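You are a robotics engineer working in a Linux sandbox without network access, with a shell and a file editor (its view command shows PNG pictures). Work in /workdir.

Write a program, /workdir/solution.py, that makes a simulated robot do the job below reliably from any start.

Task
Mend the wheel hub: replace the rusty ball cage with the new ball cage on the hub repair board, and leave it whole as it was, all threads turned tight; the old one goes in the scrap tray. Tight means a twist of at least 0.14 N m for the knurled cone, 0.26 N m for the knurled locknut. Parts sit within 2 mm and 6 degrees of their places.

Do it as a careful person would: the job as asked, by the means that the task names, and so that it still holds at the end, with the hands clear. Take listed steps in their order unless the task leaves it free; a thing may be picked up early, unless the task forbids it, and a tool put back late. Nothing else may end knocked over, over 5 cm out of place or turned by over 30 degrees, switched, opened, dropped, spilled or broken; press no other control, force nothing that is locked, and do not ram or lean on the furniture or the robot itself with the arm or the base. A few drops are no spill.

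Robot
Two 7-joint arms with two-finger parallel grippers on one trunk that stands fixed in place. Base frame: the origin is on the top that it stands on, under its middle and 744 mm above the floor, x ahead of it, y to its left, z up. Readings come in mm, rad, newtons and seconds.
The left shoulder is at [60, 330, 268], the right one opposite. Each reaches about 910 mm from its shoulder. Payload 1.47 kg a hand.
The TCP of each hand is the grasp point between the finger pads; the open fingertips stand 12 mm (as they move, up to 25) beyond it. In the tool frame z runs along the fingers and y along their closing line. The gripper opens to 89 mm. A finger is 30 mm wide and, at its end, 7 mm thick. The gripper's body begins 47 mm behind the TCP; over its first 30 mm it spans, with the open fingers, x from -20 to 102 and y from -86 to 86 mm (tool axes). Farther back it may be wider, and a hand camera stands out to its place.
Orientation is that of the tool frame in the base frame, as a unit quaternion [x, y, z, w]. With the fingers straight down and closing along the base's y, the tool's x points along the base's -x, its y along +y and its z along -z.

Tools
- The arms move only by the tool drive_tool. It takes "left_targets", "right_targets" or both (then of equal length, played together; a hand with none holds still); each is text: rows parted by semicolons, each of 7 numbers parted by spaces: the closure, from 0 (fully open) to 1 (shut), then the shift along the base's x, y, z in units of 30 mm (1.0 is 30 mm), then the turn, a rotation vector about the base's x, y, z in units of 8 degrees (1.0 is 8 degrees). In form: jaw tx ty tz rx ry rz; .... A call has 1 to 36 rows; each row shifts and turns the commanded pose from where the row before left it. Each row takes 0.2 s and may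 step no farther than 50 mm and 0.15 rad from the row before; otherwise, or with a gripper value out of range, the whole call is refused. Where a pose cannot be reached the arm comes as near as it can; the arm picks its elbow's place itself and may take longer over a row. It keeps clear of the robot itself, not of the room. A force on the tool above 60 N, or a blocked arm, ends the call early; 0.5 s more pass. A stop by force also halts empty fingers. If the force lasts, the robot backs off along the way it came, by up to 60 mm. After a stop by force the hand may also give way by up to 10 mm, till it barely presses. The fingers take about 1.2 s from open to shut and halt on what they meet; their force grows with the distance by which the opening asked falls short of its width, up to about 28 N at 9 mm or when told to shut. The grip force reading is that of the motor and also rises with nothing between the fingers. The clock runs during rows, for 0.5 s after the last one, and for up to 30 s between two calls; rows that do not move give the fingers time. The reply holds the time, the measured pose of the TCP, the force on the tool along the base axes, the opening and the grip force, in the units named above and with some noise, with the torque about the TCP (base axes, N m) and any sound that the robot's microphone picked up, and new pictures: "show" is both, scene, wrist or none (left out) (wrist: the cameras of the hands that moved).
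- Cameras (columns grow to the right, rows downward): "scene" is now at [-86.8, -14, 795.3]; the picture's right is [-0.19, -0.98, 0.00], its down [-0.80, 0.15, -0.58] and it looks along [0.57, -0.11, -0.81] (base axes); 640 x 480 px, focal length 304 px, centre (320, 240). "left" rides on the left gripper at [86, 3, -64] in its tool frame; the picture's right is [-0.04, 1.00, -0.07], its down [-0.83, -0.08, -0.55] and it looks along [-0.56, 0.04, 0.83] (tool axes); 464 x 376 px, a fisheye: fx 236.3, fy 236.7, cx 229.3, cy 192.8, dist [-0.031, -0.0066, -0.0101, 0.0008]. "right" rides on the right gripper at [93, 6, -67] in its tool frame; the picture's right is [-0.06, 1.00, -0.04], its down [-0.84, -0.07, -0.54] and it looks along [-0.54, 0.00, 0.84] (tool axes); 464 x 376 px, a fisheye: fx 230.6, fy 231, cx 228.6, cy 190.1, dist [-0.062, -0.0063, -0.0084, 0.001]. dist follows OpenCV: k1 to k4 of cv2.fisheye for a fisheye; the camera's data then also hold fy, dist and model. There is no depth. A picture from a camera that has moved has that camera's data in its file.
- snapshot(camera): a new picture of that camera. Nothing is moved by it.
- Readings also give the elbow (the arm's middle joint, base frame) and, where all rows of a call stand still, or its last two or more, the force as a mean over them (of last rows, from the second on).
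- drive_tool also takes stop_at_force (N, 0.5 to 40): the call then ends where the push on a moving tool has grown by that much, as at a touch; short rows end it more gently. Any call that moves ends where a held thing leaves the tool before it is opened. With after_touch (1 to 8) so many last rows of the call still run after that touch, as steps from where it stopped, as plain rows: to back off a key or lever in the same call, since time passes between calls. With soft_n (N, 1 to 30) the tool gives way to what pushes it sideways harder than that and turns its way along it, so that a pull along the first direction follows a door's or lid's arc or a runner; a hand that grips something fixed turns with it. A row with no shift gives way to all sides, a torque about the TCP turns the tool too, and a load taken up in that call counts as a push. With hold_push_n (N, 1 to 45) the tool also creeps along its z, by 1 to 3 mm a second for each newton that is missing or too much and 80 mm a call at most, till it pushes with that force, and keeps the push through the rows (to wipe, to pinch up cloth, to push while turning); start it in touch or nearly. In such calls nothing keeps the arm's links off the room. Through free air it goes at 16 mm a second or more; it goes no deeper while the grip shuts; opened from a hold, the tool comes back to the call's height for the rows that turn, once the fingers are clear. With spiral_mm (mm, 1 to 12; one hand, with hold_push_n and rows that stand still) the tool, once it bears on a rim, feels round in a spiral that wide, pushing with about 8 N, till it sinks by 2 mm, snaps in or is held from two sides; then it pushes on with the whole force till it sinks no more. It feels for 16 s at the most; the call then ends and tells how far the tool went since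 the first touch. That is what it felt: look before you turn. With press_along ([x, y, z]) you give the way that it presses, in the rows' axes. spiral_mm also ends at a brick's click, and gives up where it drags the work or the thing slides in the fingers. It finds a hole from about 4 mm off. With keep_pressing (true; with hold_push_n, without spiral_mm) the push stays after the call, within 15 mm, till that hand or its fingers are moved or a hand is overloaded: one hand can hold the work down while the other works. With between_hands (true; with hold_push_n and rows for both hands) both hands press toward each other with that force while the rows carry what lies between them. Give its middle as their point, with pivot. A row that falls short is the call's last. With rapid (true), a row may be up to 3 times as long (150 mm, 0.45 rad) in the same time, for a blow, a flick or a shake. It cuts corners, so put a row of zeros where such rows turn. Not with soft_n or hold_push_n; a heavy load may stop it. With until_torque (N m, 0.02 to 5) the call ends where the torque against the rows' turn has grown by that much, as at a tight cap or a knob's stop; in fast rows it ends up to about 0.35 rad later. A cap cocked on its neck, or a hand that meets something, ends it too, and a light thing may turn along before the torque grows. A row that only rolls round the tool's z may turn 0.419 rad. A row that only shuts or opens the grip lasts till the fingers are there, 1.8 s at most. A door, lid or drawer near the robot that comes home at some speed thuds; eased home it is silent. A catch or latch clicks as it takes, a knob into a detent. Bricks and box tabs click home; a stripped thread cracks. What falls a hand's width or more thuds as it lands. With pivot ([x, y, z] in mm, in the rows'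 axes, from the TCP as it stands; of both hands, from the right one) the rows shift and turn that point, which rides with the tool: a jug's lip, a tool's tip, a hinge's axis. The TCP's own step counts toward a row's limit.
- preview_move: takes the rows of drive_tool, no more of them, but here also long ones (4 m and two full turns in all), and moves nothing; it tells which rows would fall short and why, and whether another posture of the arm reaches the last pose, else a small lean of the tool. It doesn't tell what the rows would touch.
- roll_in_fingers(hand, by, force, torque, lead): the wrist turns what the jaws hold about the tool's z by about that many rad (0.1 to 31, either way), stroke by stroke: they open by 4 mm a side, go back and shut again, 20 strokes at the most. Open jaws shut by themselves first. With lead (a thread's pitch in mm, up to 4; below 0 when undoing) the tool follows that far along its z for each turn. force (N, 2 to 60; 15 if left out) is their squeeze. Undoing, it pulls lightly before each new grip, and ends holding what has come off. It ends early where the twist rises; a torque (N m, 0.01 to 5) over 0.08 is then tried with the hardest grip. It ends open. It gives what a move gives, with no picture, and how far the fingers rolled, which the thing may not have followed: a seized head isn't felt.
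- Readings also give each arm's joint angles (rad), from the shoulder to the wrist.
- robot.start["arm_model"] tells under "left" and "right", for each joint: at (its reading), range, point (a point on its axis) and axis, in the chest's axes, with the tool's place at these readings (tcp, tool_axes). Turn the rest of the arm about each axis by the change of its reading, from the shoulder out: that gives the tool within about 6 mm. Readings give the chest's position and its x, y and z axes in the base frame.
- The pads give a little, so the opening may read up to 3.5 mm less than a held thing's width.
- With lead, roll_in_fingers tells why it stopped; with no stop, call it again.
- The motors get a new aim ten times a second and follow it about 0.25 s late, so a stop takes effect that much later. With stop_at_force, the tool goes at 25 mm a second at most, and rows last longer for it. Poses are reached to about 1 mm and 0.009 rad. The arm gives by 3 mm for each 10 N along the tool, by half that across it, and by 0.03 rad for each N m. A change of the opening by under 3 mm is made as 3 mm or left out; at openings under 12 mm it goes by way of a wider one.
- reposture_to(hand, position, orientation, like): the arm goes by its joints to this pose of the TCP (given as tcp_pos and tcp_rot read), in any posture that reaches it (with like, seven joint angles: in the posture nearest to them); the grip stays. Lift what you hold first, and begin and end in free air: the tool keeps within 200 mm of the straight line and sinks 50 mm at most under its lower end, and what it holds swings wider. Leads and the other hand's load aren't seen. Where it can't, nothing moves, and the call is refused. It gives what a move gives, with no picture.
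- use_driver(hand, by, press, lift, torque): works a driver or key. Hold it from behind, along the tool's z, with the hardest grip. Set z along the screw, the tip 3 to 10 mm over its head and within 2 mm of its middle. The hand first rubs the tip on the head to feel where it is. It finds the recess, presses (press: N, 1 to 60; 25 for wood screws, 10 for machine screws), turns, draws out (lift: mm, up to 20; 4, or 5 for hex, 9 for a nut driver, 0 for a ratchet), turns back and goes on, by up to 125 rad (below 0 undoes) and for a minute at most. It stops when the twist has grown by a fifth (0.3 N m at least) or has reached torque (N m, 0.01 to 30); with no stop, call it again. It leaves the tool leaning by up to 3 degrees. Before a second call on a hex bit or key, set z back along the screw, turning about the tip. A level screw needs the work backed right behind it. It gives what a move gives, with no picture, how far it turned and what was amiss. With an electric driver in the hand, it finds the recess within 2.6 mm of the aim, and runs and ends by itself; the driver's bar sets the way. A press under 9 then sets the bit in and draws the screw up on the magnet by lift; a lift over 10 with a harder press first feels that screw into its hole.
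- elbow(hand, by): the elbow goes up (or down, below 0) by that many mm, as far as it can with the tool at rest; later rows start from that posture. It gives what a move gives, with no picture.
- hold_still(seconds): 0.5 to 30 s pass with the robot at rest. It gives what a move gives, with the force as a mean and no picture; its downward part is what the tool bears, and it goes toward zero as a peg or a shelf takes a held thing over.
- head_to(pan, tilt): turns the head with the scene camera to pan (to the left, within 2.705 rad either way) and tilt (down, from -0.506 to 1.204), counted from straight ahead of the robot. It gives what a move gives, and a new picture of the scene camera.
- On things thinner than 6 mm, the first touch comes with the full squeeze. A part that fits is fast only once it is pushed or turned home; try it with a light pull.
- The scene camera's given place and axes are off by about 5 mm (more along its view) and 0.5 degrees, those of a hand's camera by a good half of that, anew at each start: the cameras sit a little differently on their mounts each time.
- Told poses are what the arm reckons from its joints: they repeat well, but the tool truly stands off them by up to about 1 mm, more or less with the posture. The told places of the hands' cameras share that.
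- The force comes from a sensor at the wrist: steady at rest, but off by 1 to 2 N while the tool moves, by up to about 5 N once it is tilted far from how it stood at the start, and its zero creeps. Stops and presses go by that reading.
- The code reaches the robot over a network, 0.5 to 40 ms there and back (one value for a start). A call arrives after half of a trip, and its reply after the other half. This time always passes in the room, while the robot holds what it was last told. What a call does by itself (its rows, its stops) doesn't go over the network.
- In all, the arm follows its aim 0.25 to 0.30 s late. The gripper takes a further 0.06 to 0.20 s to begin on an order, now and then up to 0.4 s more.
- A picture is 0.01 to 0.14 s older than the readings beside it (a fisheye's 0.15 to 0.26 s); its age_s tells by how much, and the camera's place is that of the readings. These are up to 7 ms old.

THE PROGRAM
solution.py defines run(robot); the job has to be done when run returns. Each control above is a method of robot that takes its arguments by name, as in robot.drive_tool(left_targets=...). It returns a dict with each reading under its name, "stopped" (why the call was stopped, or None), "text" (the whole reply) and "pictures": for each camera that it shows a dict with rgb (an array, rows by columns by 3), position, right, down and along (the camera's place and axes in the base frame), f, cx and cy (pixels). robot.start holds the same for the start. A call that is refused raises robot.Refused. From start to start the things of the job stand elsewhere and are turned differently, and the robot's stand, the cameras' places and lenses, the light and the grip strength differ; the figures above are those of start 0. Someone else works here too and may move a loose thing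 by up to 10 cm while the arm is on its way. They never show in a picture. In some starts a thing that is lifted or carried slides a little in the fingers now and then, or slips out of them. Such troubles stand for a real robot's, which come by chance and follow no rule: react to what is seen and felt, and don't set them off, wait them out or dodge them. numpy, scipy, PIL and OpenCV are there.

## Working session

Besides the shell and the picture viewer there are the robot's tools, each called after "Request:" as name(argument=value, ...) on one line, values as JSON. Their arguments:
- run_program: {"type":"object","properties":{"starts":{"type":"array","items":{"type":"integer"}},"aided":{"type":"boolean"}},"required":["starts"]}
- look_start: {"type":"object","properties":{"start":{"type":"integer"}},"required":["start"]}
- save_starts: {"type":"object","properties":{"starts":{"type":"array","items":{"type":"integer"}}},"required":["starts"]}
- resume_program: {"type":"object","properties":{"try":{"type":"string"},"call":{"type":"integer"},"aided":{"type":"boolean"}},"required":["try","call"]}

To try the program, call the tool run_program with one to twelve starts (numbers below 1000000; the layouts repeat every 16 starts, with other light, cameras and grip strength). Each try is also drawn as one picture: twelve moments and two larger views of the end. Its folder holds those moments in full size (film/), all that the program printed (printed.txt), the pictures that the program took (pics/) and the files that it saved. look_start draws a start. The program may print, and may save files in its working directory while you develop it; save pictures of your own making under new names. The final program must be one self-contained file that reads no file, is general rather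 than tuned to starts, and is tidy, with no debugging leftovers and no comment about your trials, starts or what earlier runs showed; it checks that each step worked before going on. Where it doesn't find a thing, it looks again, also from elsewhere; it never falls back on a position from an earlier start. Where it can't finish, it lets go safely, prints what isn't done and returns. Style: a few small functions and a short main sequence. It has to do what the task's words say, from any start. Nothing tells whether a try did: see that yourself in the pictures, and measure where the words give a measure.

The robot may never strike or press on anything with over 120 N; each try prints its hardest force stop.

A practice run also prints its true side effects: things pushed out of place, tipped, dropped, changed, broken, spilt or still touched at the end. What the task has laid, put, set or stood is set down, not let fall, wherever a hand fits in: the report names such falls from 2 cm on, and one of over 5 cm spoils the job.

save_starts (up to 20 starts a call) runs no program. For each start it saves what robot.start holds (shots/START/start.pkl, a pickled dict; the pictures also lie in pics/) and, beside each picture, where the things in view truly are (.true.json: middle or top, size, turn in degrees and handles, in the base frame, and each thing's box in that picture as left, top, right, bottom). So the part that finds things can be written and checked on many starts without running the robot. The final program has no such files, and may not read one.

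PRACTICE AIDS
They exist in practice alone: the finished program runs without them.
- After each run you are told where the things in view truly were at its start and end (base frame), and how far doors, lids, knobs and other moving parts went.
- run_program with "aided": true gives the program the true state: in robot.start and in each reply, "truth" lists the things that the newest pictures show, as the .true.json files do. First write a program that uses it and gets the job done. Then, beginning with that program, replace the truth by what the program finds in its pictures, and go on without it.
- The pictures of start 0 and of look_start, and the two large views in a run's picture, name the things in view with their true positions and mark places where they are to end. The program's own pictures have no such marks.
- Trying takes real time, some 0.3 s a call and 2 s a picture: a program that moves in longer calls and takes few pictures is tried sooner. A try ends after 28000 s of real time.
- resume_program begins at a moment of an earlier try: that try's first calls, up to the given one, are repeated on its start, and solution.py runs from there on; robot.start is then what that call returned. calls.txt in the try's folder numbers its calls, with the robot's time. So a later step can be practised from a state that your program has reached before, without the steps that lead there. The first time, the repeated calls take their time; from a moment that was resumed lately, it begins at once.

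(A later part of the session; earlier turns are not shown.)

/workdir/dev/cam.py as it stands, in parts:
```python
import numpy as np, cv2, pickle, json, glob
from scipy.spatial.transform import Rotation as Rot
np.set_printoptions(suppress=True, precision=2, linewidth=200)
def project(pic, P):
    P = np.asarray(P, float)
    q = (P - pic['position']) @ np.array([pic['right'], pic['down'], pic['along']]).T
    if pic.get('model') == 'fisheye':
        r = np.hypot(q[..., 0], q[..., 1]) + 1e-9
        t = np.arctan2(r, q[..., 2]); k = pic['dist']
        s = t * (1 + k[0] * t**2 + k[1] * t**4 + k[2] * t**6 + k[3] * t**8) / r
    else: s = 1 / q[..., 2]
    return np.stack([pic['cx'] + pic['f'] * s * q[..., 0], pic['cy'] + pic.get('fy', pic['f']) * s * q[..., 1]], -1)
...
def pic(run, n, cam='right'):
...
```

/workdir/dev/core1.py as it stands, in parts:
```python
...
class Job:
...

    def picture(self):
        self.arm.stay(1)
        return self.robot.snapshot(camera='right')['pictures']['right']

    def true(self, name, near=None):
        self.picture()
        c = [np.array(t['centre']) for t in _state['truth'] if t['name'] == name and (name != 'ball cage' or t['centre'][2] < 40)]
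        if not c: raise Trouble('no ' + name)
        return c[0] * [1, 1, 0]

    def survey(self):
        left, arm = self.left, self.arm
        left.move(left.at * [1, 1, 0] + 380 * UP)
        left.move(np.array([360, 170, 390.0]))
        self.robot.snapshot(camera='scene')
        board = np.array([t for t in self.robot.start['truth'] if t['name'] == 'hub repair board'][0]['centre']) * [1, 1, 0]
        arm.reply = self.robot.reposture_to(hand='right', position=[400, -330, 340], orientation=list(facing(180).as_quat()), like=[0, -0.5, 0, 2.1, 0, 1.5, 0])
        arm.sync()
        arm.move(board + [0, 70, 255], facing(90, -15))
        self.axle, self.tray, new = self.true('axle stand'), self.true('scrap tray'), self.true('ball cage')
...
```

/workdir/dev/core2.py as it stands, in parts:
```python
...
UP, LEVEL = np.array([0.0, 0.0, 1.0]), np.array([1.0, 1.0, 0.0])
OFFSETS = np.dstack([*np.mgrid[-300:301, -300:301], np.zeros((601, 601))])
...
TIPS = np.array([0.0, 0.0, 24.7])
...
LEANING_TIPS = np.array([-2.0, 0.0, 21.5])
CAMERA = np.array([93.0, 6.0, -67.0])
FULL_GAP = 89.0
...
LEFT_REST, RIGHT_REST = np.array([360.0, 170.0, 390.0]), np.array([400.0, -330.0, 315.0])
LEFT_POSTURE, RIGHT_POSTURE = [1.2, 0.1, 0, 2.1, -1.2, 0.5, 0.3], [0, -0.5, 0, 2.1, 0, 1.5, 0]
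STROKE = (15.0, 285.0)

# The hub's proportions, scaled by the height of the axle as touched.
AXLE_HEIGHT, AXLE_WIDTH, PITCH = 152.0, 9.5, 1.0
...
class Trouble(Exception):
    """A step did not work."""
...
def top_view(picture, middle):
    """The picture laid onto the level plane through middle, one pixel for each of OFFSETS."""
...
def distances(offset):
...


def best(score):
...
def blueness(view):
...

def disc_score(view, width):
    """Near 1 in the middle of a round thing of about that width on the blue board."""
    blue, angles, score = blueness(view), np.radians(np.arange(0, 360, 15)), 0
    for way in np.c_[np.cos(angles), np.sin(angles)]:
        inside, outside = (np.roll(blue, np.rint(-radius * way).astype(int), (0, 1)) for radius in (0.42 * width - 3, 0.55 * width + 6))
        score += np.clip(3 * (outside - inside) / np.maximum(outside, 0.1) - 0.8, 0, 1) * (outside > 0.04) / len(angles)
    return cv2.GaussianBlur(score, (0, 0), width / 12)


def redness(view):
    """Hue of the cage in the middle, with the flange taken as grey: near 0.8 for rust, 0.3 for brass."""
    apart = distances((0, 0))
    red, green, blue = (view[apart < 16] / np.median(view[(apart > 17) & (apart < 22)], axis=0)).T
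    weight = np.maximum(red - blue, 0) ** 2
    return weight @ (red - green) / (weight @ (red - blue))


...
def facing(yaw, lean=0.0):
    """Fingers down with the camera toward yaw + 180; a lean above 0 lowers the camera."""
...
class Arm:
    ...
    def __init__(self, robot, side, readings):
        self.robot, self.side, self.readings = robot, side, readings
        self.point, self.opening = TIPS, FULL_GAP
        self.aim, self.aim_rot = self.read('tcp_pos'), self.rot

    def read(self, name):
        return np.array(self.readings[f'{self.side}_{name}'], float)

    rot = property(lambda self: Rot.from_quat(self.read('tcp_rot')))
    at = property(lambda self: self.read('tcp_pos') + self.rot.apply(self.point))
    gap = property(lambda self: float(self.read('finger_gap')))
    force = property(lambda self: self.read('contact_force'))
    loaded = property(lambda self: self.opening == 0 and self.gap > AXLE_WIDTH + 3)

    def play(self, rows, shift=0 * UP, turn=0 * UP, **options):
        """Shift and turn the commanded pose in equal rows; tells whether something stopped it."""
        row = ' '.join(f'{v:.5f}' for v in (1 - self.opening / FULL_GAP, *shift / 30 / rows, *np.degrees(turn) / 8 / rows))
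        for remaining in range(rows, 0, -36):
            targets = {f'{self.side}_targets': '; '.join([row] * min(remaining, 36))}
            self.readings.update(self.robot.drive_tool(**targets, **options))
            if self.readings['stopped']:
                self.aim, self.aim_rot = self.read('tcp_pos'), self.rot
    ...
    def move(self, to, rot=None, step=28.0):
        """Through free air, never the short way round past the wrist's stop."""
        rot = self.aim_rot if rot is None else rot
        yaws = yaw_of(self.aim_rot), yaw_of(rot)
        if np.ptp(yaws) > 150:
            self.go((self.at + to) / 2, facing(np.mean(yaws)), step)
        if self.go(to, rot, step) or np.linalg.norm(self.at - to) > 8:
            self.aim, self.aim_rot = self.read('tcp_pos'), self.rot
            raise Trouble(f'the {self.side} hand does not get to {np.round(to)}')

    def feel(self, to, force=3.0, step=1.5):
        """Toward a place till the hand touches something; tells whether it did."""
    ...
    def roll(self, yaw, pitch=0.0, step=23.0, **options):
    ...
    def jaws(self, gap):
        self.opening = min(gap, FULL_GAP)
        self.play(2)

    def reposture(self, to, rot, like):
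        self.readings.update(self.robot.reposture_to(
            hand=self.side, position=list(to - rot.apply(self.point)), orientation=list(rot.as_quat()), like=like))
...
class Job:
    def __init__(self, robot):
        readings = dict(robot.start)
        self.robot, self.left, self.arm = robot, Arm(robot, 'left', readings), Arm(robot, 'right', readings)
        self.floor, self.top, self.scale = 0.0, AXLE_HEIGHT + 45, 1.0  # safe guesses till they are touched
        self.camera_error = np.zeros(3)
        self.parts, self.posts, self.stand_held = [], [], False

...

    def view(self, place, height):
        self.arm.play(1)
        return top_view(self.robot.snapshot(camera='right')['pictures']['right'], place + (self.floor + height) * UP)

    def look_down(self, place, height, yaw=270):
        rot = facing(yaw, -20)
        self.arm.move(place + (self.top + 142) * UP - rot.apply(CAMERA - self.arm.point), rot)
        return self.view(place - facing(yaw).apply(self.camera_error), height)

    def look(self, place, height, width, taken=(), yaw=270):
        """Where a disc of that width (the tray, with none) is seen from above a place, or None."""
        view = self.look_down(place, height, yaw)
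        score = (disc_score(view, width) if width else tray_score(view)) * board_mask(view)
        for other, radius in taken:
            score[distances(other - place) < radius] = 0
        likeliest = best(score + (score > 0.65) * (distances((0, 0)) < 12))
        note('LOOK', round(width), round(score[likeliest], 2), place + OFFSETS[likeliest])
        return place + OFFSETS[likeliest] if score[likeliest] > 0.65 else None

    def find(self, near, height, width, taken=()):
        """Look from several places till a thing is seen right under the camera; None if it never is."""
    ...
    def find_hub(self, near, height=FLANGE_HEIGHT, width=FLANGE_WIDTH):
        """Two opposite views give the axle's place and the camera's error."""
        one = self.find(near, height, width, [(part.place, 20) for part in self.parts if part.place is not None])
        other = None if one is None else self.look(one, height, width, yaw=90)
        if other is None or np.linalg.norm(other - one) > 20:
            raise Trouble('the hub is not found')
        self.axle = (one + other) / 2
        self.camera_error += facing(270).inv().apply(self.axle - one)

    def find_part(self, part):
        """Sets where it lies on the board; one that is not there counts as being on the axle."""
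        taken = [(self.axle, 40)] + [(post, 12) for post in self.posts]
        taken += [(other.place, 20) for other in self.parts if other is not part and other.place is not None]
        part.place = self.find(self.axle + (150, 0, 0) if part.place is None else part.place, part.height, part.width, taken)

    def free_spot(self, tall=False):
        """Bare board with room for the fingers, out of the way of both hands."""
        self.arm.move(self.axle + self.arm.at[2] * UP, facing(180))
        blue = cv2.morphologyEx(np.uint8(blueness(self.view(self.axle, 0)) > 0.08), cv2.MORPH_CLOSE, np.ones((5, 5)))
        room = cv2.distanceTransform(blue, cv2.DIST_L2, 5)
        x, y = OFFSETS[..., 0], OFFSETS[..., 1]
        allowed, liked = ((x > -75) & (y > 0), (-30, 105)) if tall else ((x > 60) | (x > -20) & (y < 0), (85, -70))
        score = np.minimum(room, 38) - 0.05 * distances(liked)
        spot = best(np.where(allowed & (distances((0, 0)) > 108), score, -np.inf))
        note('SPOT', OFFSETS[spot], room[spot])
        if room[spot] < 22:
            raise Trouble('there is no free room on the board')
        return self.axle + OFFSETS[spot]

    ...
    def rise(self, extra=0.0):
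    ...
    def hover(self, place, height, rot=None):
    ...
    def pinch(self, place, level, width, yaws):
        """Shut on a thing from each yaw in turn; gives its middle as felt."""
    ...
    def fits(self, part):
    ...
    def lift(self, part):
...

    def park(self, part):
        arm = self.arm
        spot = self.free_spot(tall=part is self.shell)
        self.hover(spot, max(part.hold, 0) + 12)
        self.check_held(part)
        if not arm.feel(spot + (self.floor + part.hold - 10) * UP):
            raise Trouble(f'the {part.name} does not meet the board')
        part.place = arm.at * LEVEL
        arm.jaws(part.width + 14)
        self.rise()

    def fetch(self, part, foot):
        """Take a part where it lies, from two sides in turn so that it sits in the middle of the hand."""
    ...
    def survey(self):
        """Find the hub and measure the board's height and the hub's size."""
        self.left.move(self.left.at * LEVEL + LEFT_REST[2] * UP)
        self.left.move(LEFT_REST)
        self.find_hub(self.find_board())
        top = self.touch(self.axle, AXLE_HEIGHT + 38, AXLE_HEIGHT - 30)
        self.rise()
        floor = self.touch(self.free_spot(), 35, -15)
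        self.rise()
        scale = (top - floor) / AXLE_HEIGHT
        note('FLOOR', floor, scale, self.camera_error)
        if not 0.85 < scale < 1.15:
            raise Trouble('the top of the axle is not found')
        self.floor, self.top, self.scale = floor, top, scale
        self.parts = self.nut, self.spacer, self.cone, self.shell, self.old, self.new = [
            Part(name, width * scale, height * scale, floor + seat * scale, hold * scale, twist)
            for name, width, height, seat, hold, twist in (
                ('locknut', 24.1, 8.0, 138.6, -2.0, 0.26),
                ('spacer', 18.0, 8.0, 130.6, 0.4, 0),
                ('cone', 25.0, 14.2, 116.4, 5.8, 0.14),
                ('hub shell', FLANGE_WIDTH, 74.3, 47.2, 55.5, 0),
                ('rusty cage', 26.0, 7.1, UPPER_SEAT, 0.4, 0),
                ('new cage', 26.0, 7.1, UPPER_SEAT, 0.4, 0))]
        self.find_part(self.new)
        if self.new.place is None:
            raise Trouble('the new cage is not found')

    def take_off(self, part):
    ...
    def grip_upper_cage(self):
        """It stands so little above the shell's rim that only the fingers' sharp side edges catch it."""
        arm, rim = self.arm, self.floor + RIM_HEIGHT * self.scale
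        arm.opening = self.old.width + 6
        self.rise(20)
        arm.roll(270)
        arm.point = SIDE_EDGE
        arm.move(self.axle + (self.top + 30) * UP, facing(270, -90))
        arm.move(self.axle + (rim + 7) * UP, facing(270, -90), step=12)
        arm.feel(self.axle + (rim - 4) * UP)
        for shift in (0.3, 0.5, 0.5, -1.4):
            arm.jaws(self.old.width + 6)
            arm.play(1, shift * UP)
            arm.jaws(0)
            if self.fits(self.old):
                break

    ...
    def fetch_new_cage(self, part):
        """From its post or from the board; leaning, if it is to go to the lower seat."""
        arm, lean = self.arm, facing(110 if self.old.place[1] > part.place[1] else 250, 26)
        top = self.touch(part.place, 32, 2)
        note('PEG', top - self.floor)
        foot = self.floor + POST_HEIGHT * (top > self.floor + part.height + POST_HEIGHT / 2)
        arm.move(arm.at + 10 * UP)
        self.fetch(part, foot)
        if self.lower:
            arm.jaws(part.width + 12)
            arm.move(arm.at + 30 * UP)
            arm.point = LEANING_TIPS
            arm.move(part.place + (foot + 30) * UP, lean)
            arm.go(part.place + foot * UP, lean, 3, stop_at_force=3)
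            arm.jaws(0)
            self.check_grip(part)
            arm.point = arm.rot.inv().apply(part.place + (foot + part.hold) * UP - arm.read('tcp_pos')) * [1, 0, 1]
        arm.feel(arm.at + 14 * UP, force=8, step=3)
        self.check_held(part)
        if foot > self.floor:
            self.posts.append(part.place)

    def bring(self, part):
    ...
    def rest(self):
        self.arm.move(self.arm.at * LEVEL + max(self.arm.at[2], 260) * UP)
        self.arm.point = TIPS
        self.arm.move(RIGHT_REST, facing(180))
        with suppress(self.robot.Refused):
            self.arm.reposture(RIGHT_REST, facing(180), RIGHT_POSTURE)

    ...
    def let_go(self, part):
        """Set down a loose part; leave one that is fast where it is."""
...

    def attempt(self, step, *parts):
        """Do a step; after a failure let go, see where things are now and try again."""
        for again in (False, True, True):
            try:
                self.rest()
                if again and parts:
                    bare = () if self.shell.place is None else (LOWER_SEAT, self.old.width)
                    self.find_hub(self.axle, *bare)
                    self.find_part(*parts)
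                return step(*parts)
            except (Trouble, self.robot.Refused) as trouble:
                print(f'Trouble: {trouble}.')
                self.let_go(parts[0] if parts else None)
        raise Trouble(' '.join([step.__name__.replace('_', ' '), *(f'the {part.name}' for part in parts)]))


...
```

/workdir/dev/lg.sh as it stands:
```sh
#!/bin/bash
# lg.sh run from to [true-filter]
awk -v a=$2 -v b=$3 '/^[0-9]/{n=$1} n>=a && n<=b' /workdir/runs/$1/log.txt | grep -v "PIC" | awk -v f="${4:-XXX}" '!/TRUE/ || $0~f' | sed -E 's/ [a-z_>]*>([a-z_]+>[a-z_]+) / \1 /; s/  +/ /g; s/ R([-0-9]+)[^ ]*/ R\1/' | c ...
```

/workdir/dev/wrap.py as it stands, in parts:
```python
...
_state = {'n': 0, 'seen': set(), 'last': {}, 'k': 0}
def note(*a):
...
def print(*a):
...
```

```bash
cd /workdir && grep FLOOR runs/018_start26/log.txt runs/018_start30/log.txt; dev/lg.sh 018_start26 417 427 cone 140; echo ...; dev/lg.sh 018_start26 610 620 locknut 200; echo; dev/lg.sh 018_start30 342 351 cone 140
```

```text
runs/018_start26/log.txt:# FLOOR 1.6001975984192072 0.9355266407901235 [-0.5  0.   0. ]
runs/018_start30/log.txt:# FLOOR 7.000049399901194 0.9414473684210526 [-2.5  5.   0. ]
417 647s hover>move 433.2,-173.1,49.6 R-111 F-0.2,0.3,0 T-0.01 g36.4/0.1 
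 TRUE knurled cone 509 -172 8 yaw -13.0 tilt 0
418 648s pinch>jaws 433.2,-173.3,50.2 R-111 F-0.1,0,0.3 T-0.01 g36.4/0.1 
 TRUE knurled cone 522 -172 8 yaw -13.0 tilt 0
419 649s pinch>roll 433.3,-173.3,50.2 R-111 F0,0.6,0.1 T-0.01 g36.4/0 
420 650s fetch>pinch 433.8,-173.4,32.3 R-111 F0,0.4,0.5 T-0.01 g36.4/0.1 saf=4 
421 652s pinch>jaws 433.8,-173.4,32.4 R-111 F-0.2,0.6,0.6 T-0.01 g0/22.7 
422 654s pinch>jaws 433.8,-173.4,32.5 R-111 F-0.2,0.3,0.7 T-0.01 g36/0.1 
423 655s pinch>roll 433.5,-173.3,32.5 R157 F-0.2,0,0 T-0.01 g36/0 
424 656s fetch>pinch 434.3,-173.3,31.8 R158 F0,0.3,0 T-0.01 g36/0.1 saf=4 
425 657s pinch>jaws 434.3,-173.3,31.9 R158 F-0.1,0.3,0.1 T-0.01 g0/22.8 
426 659s check_grip>jaws 434.3,-173.3,32 R158 F0.1,0.1,-0.1 T-0.01 g30.8/0.1 
# PRINT Trouble: the fingers do not get hold of the cone.
427 660s let_go>jaws 434.3,-173.2,32.1 R158 F-0.3,0.2,0.2 T-0.01 g38.8/0 
...
610 946s pinch>roll 430.1,-266.4,44 R-161 F0.1,0.4,0.3 T-0.01 g35.6/0.1 
611 947s fetch>pinch 430.5,-265.7,27 R-161 F-0.1,0.2,0.3 T-0.02 g35.6/0 saf=4 
612 949s pinch>jaws 430.5,-266.1,27.3 R-161 F-0.4,0,0.9 T-0.01 g22.4/27.8 
613 950s pinch>jaws 430.5,-266.1,27.4 R-161 F-0.5,0.3,0.5 T-0.02 g35.2/0.2 
614 952s pinch>roll 430.5,-266.2,26.4 R108 F-0.2,0.3,0.5 T-0.01 g35.2/0.1 
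615 952s fetch>pinch 430.6,-266.1,26.5 R108 F-0.5,-0.2,0.4 T-0.02 g35.2/0.1 saf=4 
616 954s pinch>jaws 430.8,-266.4,27.1 R108 F-0.6,0.2,1.4 T-0.01 g22.4/27.7 
617 956s rise>move 430.7,-266.9,193.4 R108 F0.4,0.6,0.2 T-0.01 g22.4/28 
 TRUE knurled locknut 431 -266 169 yaw -147.0 tilt 0
618 958s bring>move 333.8,-217.2,193.3 R179 F0.2,0.1,0.3 T-0.01 g0/21.8 heard: thud | row 9: the held thing left the tool; the commanded pose is now the measured one
 TRUE knurled locknut 340 -72 20 yaw -176.0 tilt 77
# PRINT Trouble: the right hand does not get to [ 333. -217. 169.].
619 960s let_go>jaws 333.7,-217,193.2 R179 F0,0,0.3 T-0.01 g8/0 
 TRUE knurled locknut 358 -48 -6 yaw -28.0 tilt 180
620 961s rest>move 333.1,-217.1,285.3 R179 F-0.3,0.2,0.2 T-0.01 g8/0.1 

342 515s hover>move 409.9,-161.7,54.9 R-101 F-0.4,-0.7,-0.1 T-0.01 g36.4/0.1 
 TRUE knurled cone 464 -157 14 yaw -156.0 tilt 0
343 516s pinch>jaws 410.1,-161.8,55 R-101 F-0.3,-0.8,0 T-0.01 g36.4/0.1 
344 516s pinch>roll 410.1,-161.8,55 R-101 F-0.6,-0.6,-0.2 T-0.01 g36.4/0.1 
345 518s fetch>pinch 410,-162,37.3 R-101 F-0.3,-0.4,-0.1 T-0.01 g36.4/0 saf=4 
346 519s pinch>jaws 410,-162,37.4 R-101 F0,-0.4,-0.3 T-0.01 g0/22.9 
347 521s pinch>jaws 410,-162,37.4 R-101 F-0.2,-0.4,-0.4 T0 g36.8/0 
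348 522s pinch>roll 410.2,-162.3,36.9 R168 F-0.2,-0.5,-0.4 T0 g36.8/0.1 
349 523s fetch>pinch 410.1,-162.3,36.9 R168 F-0.2,-0.5,-0.5 T0 g36.8/0 saf=4 
350 525s pinch>jaws 410.1,-162.3,37 R168 F-0.3,-0.3,-0.5 T0 g0/22.2 
351 526s check_grip>jaws 410.1,-162.3,37.1 R168 F-0.2,-0.5,-0.5 T-0.01 g31.8/0 
# PRINT Trouble: the fingers do not get hold of the cone.
```

```bash
cd /workdir && for s in 40 28 20 19 21 23 25 26 27 29 30; do f=runs/018_start$s/log.txt; echo -n "$s: "; grep -E "^# (SLIDE|TIGHT|RUST|TRAY)" $f | sed -E 's/^# SLIDE (.).* to seat /\1/; s/^# TIGHT (.)[a-z]* ([0-9.]+) .* ([-0-9.]+) *\]/T\1\2:\3/; s/^# RUST (....).*/R\1/; s/^# TRAY (....).*/Y\1/' | head -16 | tr '\n' ' '; echo " upper-tries $(grep -c 'grip_upper_cage>jaws' $f)"; done; python dev/mont.py /tmp/m.png 4 0.5 $(for s in 0 1 2 3 4 5 6 7 8 9 10 11 12 13 14 15; do echo shots/$s/pics/000_scene.png; done)
```

```text
40: R0.22 Y9.45 n0.2 h0.4 c4.8 Tc1.4:-0.12 s0.7 l12.6 l7.9 Tl1.2:-0.13  upper-tries 0
28: R0.85 Y17.6 n5.4 c5.0 Tc1.4:-0.13 s0.6 l6.8 Tl1.2:-0.1  upper-tries 2
20: R0.90 Y17.1 n5.5 c5.1 Tc1.4:-0.17 s22.2 s22.1 s22.0 s21.9 s22.1 s21.8 s21.8 s21.6  upper-tries 8
19: R0.78 Y17.4 n5.4 c3.6 Tc1.4:-0.14 s0.4 l5.8 Tl1.2:-0.12  upper-tries 2
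21: R0.30 Y8.84 n1.0 h0.4 c4.7 Tc1.4:-0.21 s0.6 l6.7 Tl1.4:-0.17  upper-tries 0
23: R0.23 Y9.35 n0.6 h-0.0 c36.0 c5.6 Tc1.4:-0.17 s0.5 l6.8 Tl1.0:-0.14  upper-tries 0
25: R0.27 Y9.15 n3.8 n0.5 h1.0 c4.6 Tc1.4:-0.2 s0.7 l6.6 Tl1.4:-0.23  upper-tries 0
26: R0.26 Y9.35 n0.4 h-0.1 c4.6 Tc1.4:-0.15 s0.4  upper-tries 0
27: R0.76 Y17.5 n5.5 c3.4 Tc1.4:-0.21 s0.5 l9.8 Tl1.4:-0.32  upper-tries 8
29: R1.00 Y17.2 n5.3 c4.0 Tc1.4:-0.21 s0.7 l6.3 Tl1.4:-0.14  upper-tries 2
30: R0.80 Y17.2 n5.4 c33.2 c4.7 Tc1.4:-0.19 s12.6 s0.6 l11.0 l5.0 Tl1.4:-0.31  upper-tries 8
```

View /tmp/m.png

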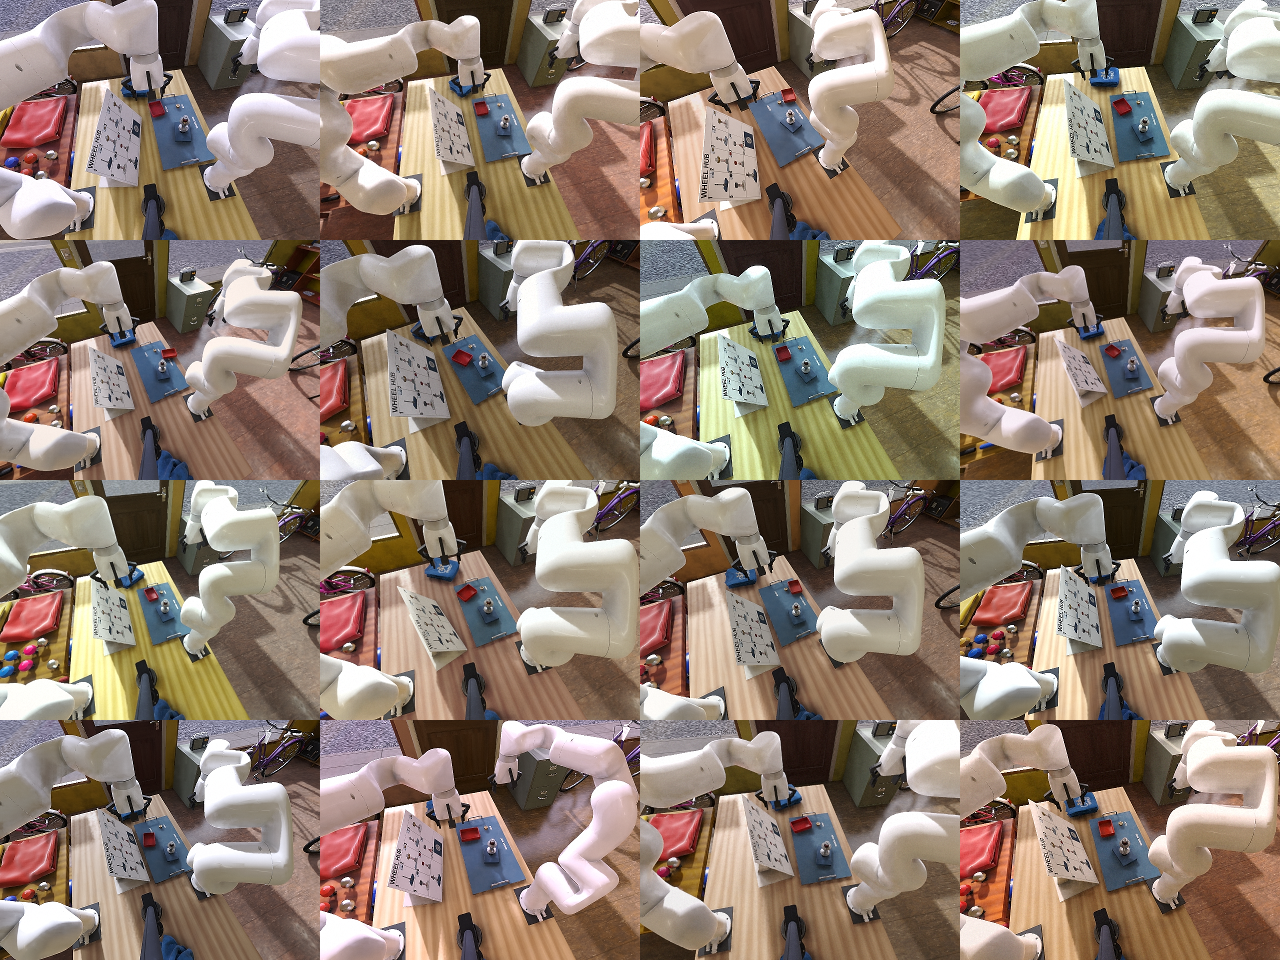

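```bash
cd /workdir; for s in 20 27 30 28 19 29; do echo == $s $(grep FLOOR runs/018_start$s/log.txt | cut -c1-50); grep "grip_upper_cage" runs/018_start$s/log.txt | grep -E "feel|/2[0-9]" | awk '{print $2,$4,$6,$8}' | tr '\n' ';'; echo; done
```

```text
== 20 # FLOOR 9.800098799703598 1.0092111763112395 [0. 2
379s 350.6,-205.8,145.4 F0.1,-0.6,0.7 g32.3/0.5;386s 350.7,-205.8,145.5 F0.3,-0.1,0 g28.8/27.8;390s 350.3,-205.3,147.8 F-0.8,-0.8,4.4 g9.2/27.7;394s 350.2,-204.9,148.2 F-1.6,-0.4,4.8 g9.2/27.7;398s 351.2,-206.1,145.8 F0.5,-0.3,0.4 g25.6/28;
== 27 # FLOOR 11.90004939975299 0.9953960368209808 [-0.5
388s 363,-238.9,146.2 F0,0.4,-0.2 g32/0.1;396s 363.1,-239.1,146.3 F-0.1,0.4,-0.4 g28.4/28.3;399s 363,-238.9,148.5 F-0.4,0.5,3.3 g8.9/27.6;403s 363.1,-239.4,148.3 F-0.9,-0.4,2.7 g8.9/28.3;407s 363,-239.5,146.4 F-0.2,0.4,-0.8 g25.7/28;
== 30 # FLOOR 7.000049399901194 0.9414473684210526 [-2.5
364s 319.4,-230.7,134.7 F-1.5,-1.8,-0.3 g30.8/0.3;372s 319.3,-230.7,134.7 F-1.4,-1.4,-0.5 g27.3/27.9;376s 319.2,-230.5,137 F-0.7,-2,4.1 g8.4/27.9;380s 319.2,-230.5,136.9 F-1.5,-2.1,3.4 g8.4/27.8;384s 319.5,-230.5,134.8 F-1.6,-1.7,-0.8 g23.4/28.7;
== 28 # FLOOR 6.500049399901194 0.936186485495766 [1. 3
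392s 290.2,-227.8,133.8 F0.2,0.3,0.8 g30.4/0.1;395s 290.1,-227.8,133.9 F0.1,0.1,0.7 g24.1/28.4;
== 19 # FLOOR 11.100246997777017 0.9980246908040984 [-1.
373s 331.2,-220,146.2 F-2.3,0.1,0 g32/0.4;376s 331.3,-220.1,146.2 F-2.3,0.7,-0.2 g25.2/28.1;
== 29 # FLOOR 9.900246997777021 0.9677618579087115 [-1.5
386s 360.6,-225.8,141 F0.3,-0.2,-0.7 g30.9/0;389s 360.7,-225.9,141.1 F0.2,-0.4,-0.3 g24.5/28;
```

```bash
cd /workdir && s=27; n=$(grep -m1 "grip_upper_cage>feel" runs/018_start$s/log.txt | cut -d' ' -f1); dev/lg.sh 018_start$s $((n-1)) $((n+14)) "rusty|shell" 150
```

```text
251 386s grip_upper_cage>move 363.7,-240.3,152.6 R-90 F-0.1,0.2,-0.9 T0 g32/0.1 
252 388s grip_upper_cage>feel 363,-238.9,146.2 R-90 F0,0.4,-0.2 T-0.01 g32/0.1 saf=3.0 row 7: TOUCH
253 389s grip_upper_cage>jaws 363.1,-239.1,146.2 R-89 F0,0.5,-0.4 T0 g32/0 
254 390s scrap>grip_upper_cage 363.1,-239.1,146.2 R-90 F-0.1,0.4,-0.3 T-0.02 g32/0 
255 396s grip_upper_cage>jaws 363.1,-239.1,146.3 R-89 F-0.1,0.4,-0.4 T0 g28.4/28.3 
 TRUE hub shell 362 -232 95 yaw -6.0 tilt 1
 TRUE rusty ball cage 362 -232 130 yaw -6.0 tilt 1
256 397s grip_upper_cage>jaws 363.1,-239.1,146.3 R-89 F0.1,0.3,-0.7 T0.02 g31.7/0 
257 398s scrap>grip_upper_cage 363.2,-239.4,147.2 R-89 F0.1,0.6,-0.8 T0.03 g31.7/0 
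258 399s grip_upper_cage>jaws 363,-238.9,148.5 R90 F-0.4,0.5,3.3 T-0.03 g8.9/27.6 
259 401s grip_upper_cage>jaws 363,-238.9,148.5 R-90 F-0.1,0.3,-0.9 T-0.01 g31.7/0.1 
260 402s scrap>grip_upper_cage 362.8,-239.8,147.3 R-90 F0,0.2,-0.8 T0 g31.7/0.1 
261 403s grip_upper_cage>jaws 363.1,-239.4,148.3 R90 F-0.9,-0.4,2.7 T0.03 g8.9/28.3 
 TRUE hub shell 365 -232 95 yaw -6.0 tilt 1
 TRUE rusty ball cage 366 -232 130 yaw -7.0 tilt 1
262 405s grip_upper_cage>jaws 363.1,-239.4,147.5 R90 F-0.1,0.4,-0.9 T-0.01 g31.7/0.1 
 TRUE rusty ball cage 364 -232 130 yaw -4.0 tilt 0
263 406s scrap>grip_upper_cage 363,-239.5,146.4 R90 F-0.2,0.3,-1 T-0.02 g31.7/0 
264 407s grip_upper_cage>jaws 363,-239.5,146.4 R90 F-0.2,0.4,-0.8 T-0.02 g25.7/28 
 TRUE rusty ball cage 363 -232 130 yaw -4.0 tilt 0
265 409s lift>feel 363.5,-239.8,188.8 R90 F-0.2,0.3,-1.1 T-0.02 g25.7/27.6 saf=8 
 TRUE rusty ball cage 363 -232 172 yaw -4.0 tilt 0
266 410s rise>move 363.5,-239.7,199.9 R101 F-0.2,0.7,-1 T-0.02 g25.7/27.9 
 TRUE rusty ball cage 363 -232 183 yaw -4.0 tilt 0
```

```bash
cd /workdir && awk '$1>620 && $1<730' runs/018_start26/log.txt | grep PIC | cut -d' ' -f1 | tr '\n' ' '; cat > /tmp/v3.py <<'E'
import sys,re,glob; sys.path.insert(0,'dev')
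from cam import *
import core2 as C
ims=[]
L=open('runs/018_start26/log.txt').read()
ns=[int(n) for n in re.findall(r'(\d+) PIC right',L) if 620<int(n)<680]
ps=[pic('018_start26',n) for n in ns]
p=max(ps,key=lambda p:p['position'][1]); print(p['position'])
ims.append(C.top_view(p,np.array([*p['position'][:2],0])))
p=pic('018_start20',484); ims.append(C.top_view(p,np.array([*p['position'][:2],15])))
cv2.imwrite('/tmp/m.png',np.hstack([i[::-1,::-1] for i in ims])[...,::-1].astype(np.uint8))
E
python /tmp/v3.py
```

```text
632 636 640 643 646 649 652 655 658 661 686 689 692 695 698 701 704 707 710 713 716 [ 283.1 -189.   281.7]
```

View /tmp/m.png

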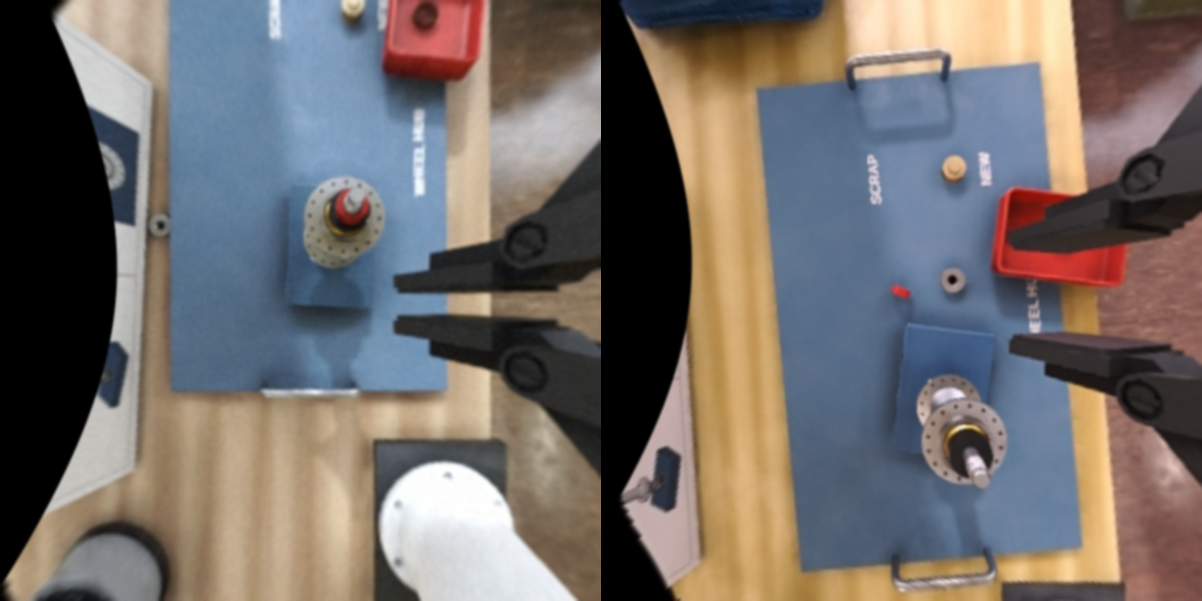

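```bash
cd /workdir && cp dev/core2.py dev/core2_v18.py && python - <<'E'
s=open('dev/core2.py').read()
def rep(a,b,n=1):
    global s
    assert s.count(a)==n,(a,s.count(a))
    s=s.replace(a,b)
rep("""CAMERA = np""","""REAR_CORNER, FRONT_CORNER = np.array([-14.0, 0.0, 23.5]), np.array([14.0, 0.0, 23.5])
CAMERA = np""")
rep("""STROKE = (15.0, 285.0)
""","""STROKE = (15.0, 285.0)
LOOKOUTS = [(20, -40, 0), (120, -50, 0), (240, -40, 0), (240, 80, 0), (110, 90, 0), (-30, 80, 0)]  # from the axle
""")
rep('''def disc_score(view, width):
    """Near 1 in the middle of a round thing of about that width on the blue board."""
    blue, angles, score = blueness(view), np.radians(np.arange(0, 360, 15)), 0
''','''def disc_score(ground, width):
    """Near 1 in the middle of a round gap of about that width in a map of the ground."""
    angles, score = np.radians(np.arange(0, 360, 15)), 0
''')
rep("np.roll(blue, np.rint","np.roll(ground, np.rint")
rep("disc_score(view, width) if","disc_score(blueness(view), width) if")
rep('''def redness(view):''','''def change(before, after):
    """Near 1 where a view differs from an earlier one by more than a shadow or a small shift."""
    old, new = (shade - 0.75 * shade.mean(-1, keepdims=True) for shade in (np.log(before + 20), np.log(after + 20)))
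    new -= np.median((new - old)[before.any(-1)], axis=0)
    leeway = np.ones((7, 7))
    excess = np.maximum(cv2.erode(old, leeway) - new, new - cv2.dilate(old, leeway)).max(-1)
    return np.clip(12 * excess - 0.6, 0, 1)


def redness(view):''')
rep("""    loaded = property(lambda self: self.opening == 0 and self.gap > AXLE_WIDTH + 3)
""","""    loaded = property(lambda self: self.gripped > 4 and self.gap > min(self.gripped - 3, AXLE_WIDTH + 3))
""")
rep("self.point, self.opening = TIPS, FULL_GAP","self.point, self.opening, self.gripped = TIPS, FULL_GAP, 0")
rep("""        self.play(2)

""","""        self.play(2)
        self.gripped = 0 if gap else self.gap

""")
rep("""does not get to {np.round(to)}')""","""does not get there ({self.readings["stopped"] or "out of reach"})')""")
rep("""        arm.opening = self.old.width + 6
""","""        arm.opening = self.old.width + 4.5
""")
rep("""        for shift in (0.3, 0.5, 0.5, -1.4):
            arm.jaws(self.old.width + 6)
            arm.play(1, shift * UP)
            arm.jaws(0)
""","""        for _ in range(7):  # up if the rim stops the fingers, down if they pass over the cage
            shift = 0.4 if arm.gap > self.old.width else -0.7
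            arm.jaws(self.old.width + 4.5)
            arm.play(1, shift * UP)
            arm.jaws(0)
""")
rep("""        self.arm.move(RIGHT_REST, facing(180))
""","""        self.arm.move(RIGHT_REST)
""")
# views
rep('''    def view(self, place, height):
        self.arm.play(1)
        return top_view(self.robot.snapshot(camera='right')['pictures']['right'], place + (self.floor + height) * UP)

    def look_down(self, place, height, yaw=270):
        rot = facing(yaw, -20)
        self.arm.move(place + (self.top + 142) * UP - rot.apply(CAMERA - self.arm.point), rot)
        return self.view(place - facing(yaw).apply(self.camera_error), height)
''','''    def picture(self):
        self.arm.play(1)
        return self.robot.snapshot(camera='right')['pictures']['right']

    def picture_over(self, place, yaw=270):
        rot = facing(yaw, -20)
        self.arm.move(place + (self.top + 142) * UP - rot.apply(CAMERA - self.arm.point), rot)
        return self.picture()

    def view(self, picture, place, height, yaw=270):
        return top_view(picture, place + (self.floor + height) * UP - facing(yaw).apply(self.camera_error))

    def look_down(self, place, height, yaw=270):
        return self.view(self.picture_over(place, yaw), place, height, yaw)

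    def look_round(self):
        self.arm.opening = 0
        return [self.picture_over(place) for place in self.lookouts]
''')
rep("blueness(self.view(self.axle, 0))","blueness(self.view(self.picture(), self.axle, 0, 180))")
rep('''    def find_part(self, part):
        """Sets where it lies on the board; one that is not there counts as being on the axle."""
        taken = [(self.axle, 40)] + [(post, 12) for post in self.posts]
        taken += [(other.place, 20) for other in self.parts if other is not part and other.place is not None]
''','''    def others(self, part=None):
        return [(other.place, other.width / 2 + 10) for other in self.parts if other is not part and other.place is not None]

    def find_part(self, part):
        """Sets where it lies on the board; one that is not there counts as being on the axle."""
        taken = [(self.axle, 40), (self.post, 0 if part is self.new else 12), *self.others(part)]
''')
rep("[(part.place, 20) for part in self.parts if part.place is not None])","self.others())")
rep('''    def free_spot(self, tall=False):''','''    def find_stray(self, part):
        """Where a thing of its size has turned up since the survey, on the table, the board or the stand; or None."""
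        pairs, middle, finds = list(zip(self.first_round, self.look_round())), self.axle + (100, 0, 0), []
        for height in (-6, 6, 27):
            changes = [change(*(self.view(picture, middle, height) for picture in pair)) for pair in pairs]
            score = disc_score(1 - cv2.dilate(np.sort(changes, axis=0)[-2], np.ones((3, 3))), part.width)
            for other, radius in [(self.axle, 20), (self.post, 15), *self.others(part)]:
                score[distances(other - middle) < radius] = 0
            agreement = (score > 0.6) * score * cv2.GaussianBlur(np.mean(changes, axis=0), (0, 0), part.width / 3)
            finds.append((agreement.max(), middle + OFFSETS[best(agreement)] + (self.floor + height) * UP))
            note('STRAY', round(score[best(agreement)], 2), round(finds[-1][0], 2), finds[-1][1])
        agreement, place = max(finds, key=lambda find: find[0])
        return place if agreement > 0.04 else None

    def free_spot(self, tall=False):''')
rep("self.parts, self.posts, self.stand_held = [], [], False","self.parts, self.stand_held = [], False")
rep("""        if foot > self.floor:
            self.posts.append(part.place)
""","")
rep("""        self.find_part(self.new)
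        if self.new.place is None:
            raise Trouble('the new cage is not found')
""","""        self.post = self.new.place = self.find(self.axle + (150, 0, 0), self.new.height, self.new.width, [(self.axle, 40)])
        if self.post is None:
            raise Trouble('the new cage is not found')
        self.lookouts = self.axle + LOOKOUTS
        self.first_round = self.look_round()
""")
rep("""    def park(self, part):
        arm = self.arm
        spot = self.free_spot(tall=part is self.shell)
""","""    def park(self, part, spot=None):
        arm = self.arm
        spot = self.free_spot(tall=part is self.shell) if spot is None else spot
""")
rep('''    def attempt(self, step, *parts):''','''    def pick_up(self, part, place):
        """Take a stray part any way that works, leaning away from the hub if that is near; tells whether it did."""
        arm, (x, y, _) = self.arm, place - self.axle
        outward = 180 + np.clip(np.degrees(np.arctan2(y, x)), -110, 110)
        poses = [facing(outward + turn, 26) for turn in (0, 35, -35)] if np.hypot(x, y) < 95 else [facing(90), facing(180), facing(135)]
        for rot in poses:
            arm.opening = part.width + 16
            self.rise(7)
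            arm.move(place * LEVEL + arm.at[2] * UP, rot)
            for aside in (0, -8, 8):
                target = place + rot.apply([aside, 0, 0]) * LEVEL
                arm.jaws(part.width + 16)
                if arm.feel(target + 22 * UP, step=5):
                    continue
                arm.feel(target - 25 * UP, force=4, step=3)
                arm.jaws(0)
                if part.height - 2.5 < arm.gap < part.width + 3:
                    return True
                arm.jaws(part.width + 16)
                arm.move(target + 22 * UP)
        self.rise(7)
        return False

    def lies_right(self, part):
        """On its foot, it is at its full width on top from both sides. Otherwise it is turned to face along y."""
        arm = self.arm
        arm.opening = part.width + 13
        self.hover(part.place, 35, facing(270))
        for yaw in (270, 180):
            part.place = self.pinch(part.place, self.floor + part.height - 3.5, part.width, [yaw])
            right = self.fits(part)
            note('LIES', yaw, arm.gap)
            if not right:
                arm.roll(180)
                break
        arm.jaws(part.width + 13)
        arm.move(part.place + (self.floor + 45) * UP)
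        return right

    def tip_over(self, part):
        """A quarter turn about x: taken with the hand leaning one way, set down with it leaning the other."""
        arm = self.arm
        self.hover(part.place, 45, facing(270))
        for arm.point, lean, gap in ((REAR_CORNER, -65, 0), (FRONT_CORNER, 22, part.width + 13)):
            arm.move(part.place + (self.floor + 40) * UP, facing(270, lean))
            arm.feel(part.place + (self.floor - 5) * UP, step=3)
            arm.jaws(gap)
            arm.move(arm.at + 40 * UP)
        arm.point = TIPS

    def rescue(self, part):
        """Bring a small part that fell or was moved to a free spot, and onto its foot."""
        spot = self.free_spot(roomy=True)
        for _ in range(8):
            place = self.find_stray(part)
            if place is None:
                return
            if np.linalg.norm((place - spot) * LEVEL) < 25:
                part.place = place * LEVEL
            elif self.pick_up(part, place):
                self.lift(part)
                self.arm.move(spot + self.arm.at[2] * UP, self.arm.aim_rot)
                self.park(part, spot)
            else:
                return
            if self.lies_right(part):
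                return self.rise()
            self.tip_over(part)
            self.rise()

    def attempt(self, step, *parts):''')
rep("""                    self.find_part(*parts)
""","""                    if parts[0] is not self.shell:
                        self.rescue(*parts)
                    self.find_part(*parts)
""")
rep('''    def free_spot(self, tall=False):''','''    def free_spot(self, tall=False, roomy=False):''')
rep("""        score = np.minimum(room, 38)""","""        allowed &= (x > 110) | (not roomy)
        score = np.minimum(room, 60 if roomy else 38)""")
open('dev/core2.py','w').write(s)
E
cat > dev/x_drop.py <<'E'

def run(robot):
    job = Job(robot)
    job.attempt(job.survey)
    rng = np.random.default_rng(int(job.floor * 100 + job.axle[0]))
    names = {'locknut': 'knurled locknut', 'spacer': 'axle spacer', 'cone': 'knurled cone', 'new cage': 'ball cage'}
    def where(part):
        c = [t for t in _state['truth'] if t['name'] == names[part.name] and 'centre' in t]
        c.sort(key=lambda t: t['centre'][2])
        return '%s tilt %s' % (np.round(c[0]['centre'] - job.axle - job.floor * UP), c[0].get('tilt')) if c else 'unseen'
    def drop(part):
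        arm = job.arm
        job.rest(); job.rise(); job.find_part(part)
        job.fetch_new_cage(part) if part is job.new else job.fetch(part, job.floor)
        job.rise(10)
        u = rng.uniform(0, 0.9)
        arm.move(part.place * (1 - u) + job.axle * u + arm.at[2] * UP, facing(180, rng.uniform(-60, 20)))
        arm.jaws(part.width + 6)
        note('DROP', part.name)
        for k in range(2):
            try:
                job.let_go(part); job.find_hub(job.axle); w = where(part); t0 = _state['last']['time']; n0 = _state['n']
                job.rescue(part); job.find_part(part)
                note('RESULT', part.name, n0, w, '->', where(part), None if part.place is None else np.round(part.place - job.axle), round(_state['last']['time'] - t0))
                if part.place is not None: return True
            except Trouble as t:
                note('RESULT', part.name, _state['n'], 'trouble', t)
        job.let_go(part)
    job.lower = False
    for part in PLAN(job):
        if part.place is None: job.attempt(job.take_off, part)
        if not drop(part): break
PLAN = lambda job: [job.new, job.nut, job.spacer]
E
cat dev/core2.py dev/x_drop.py dev/wrap.py > solution.py; python -c "import solution"; rm -f log.txt
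```

```text
(no output)
```

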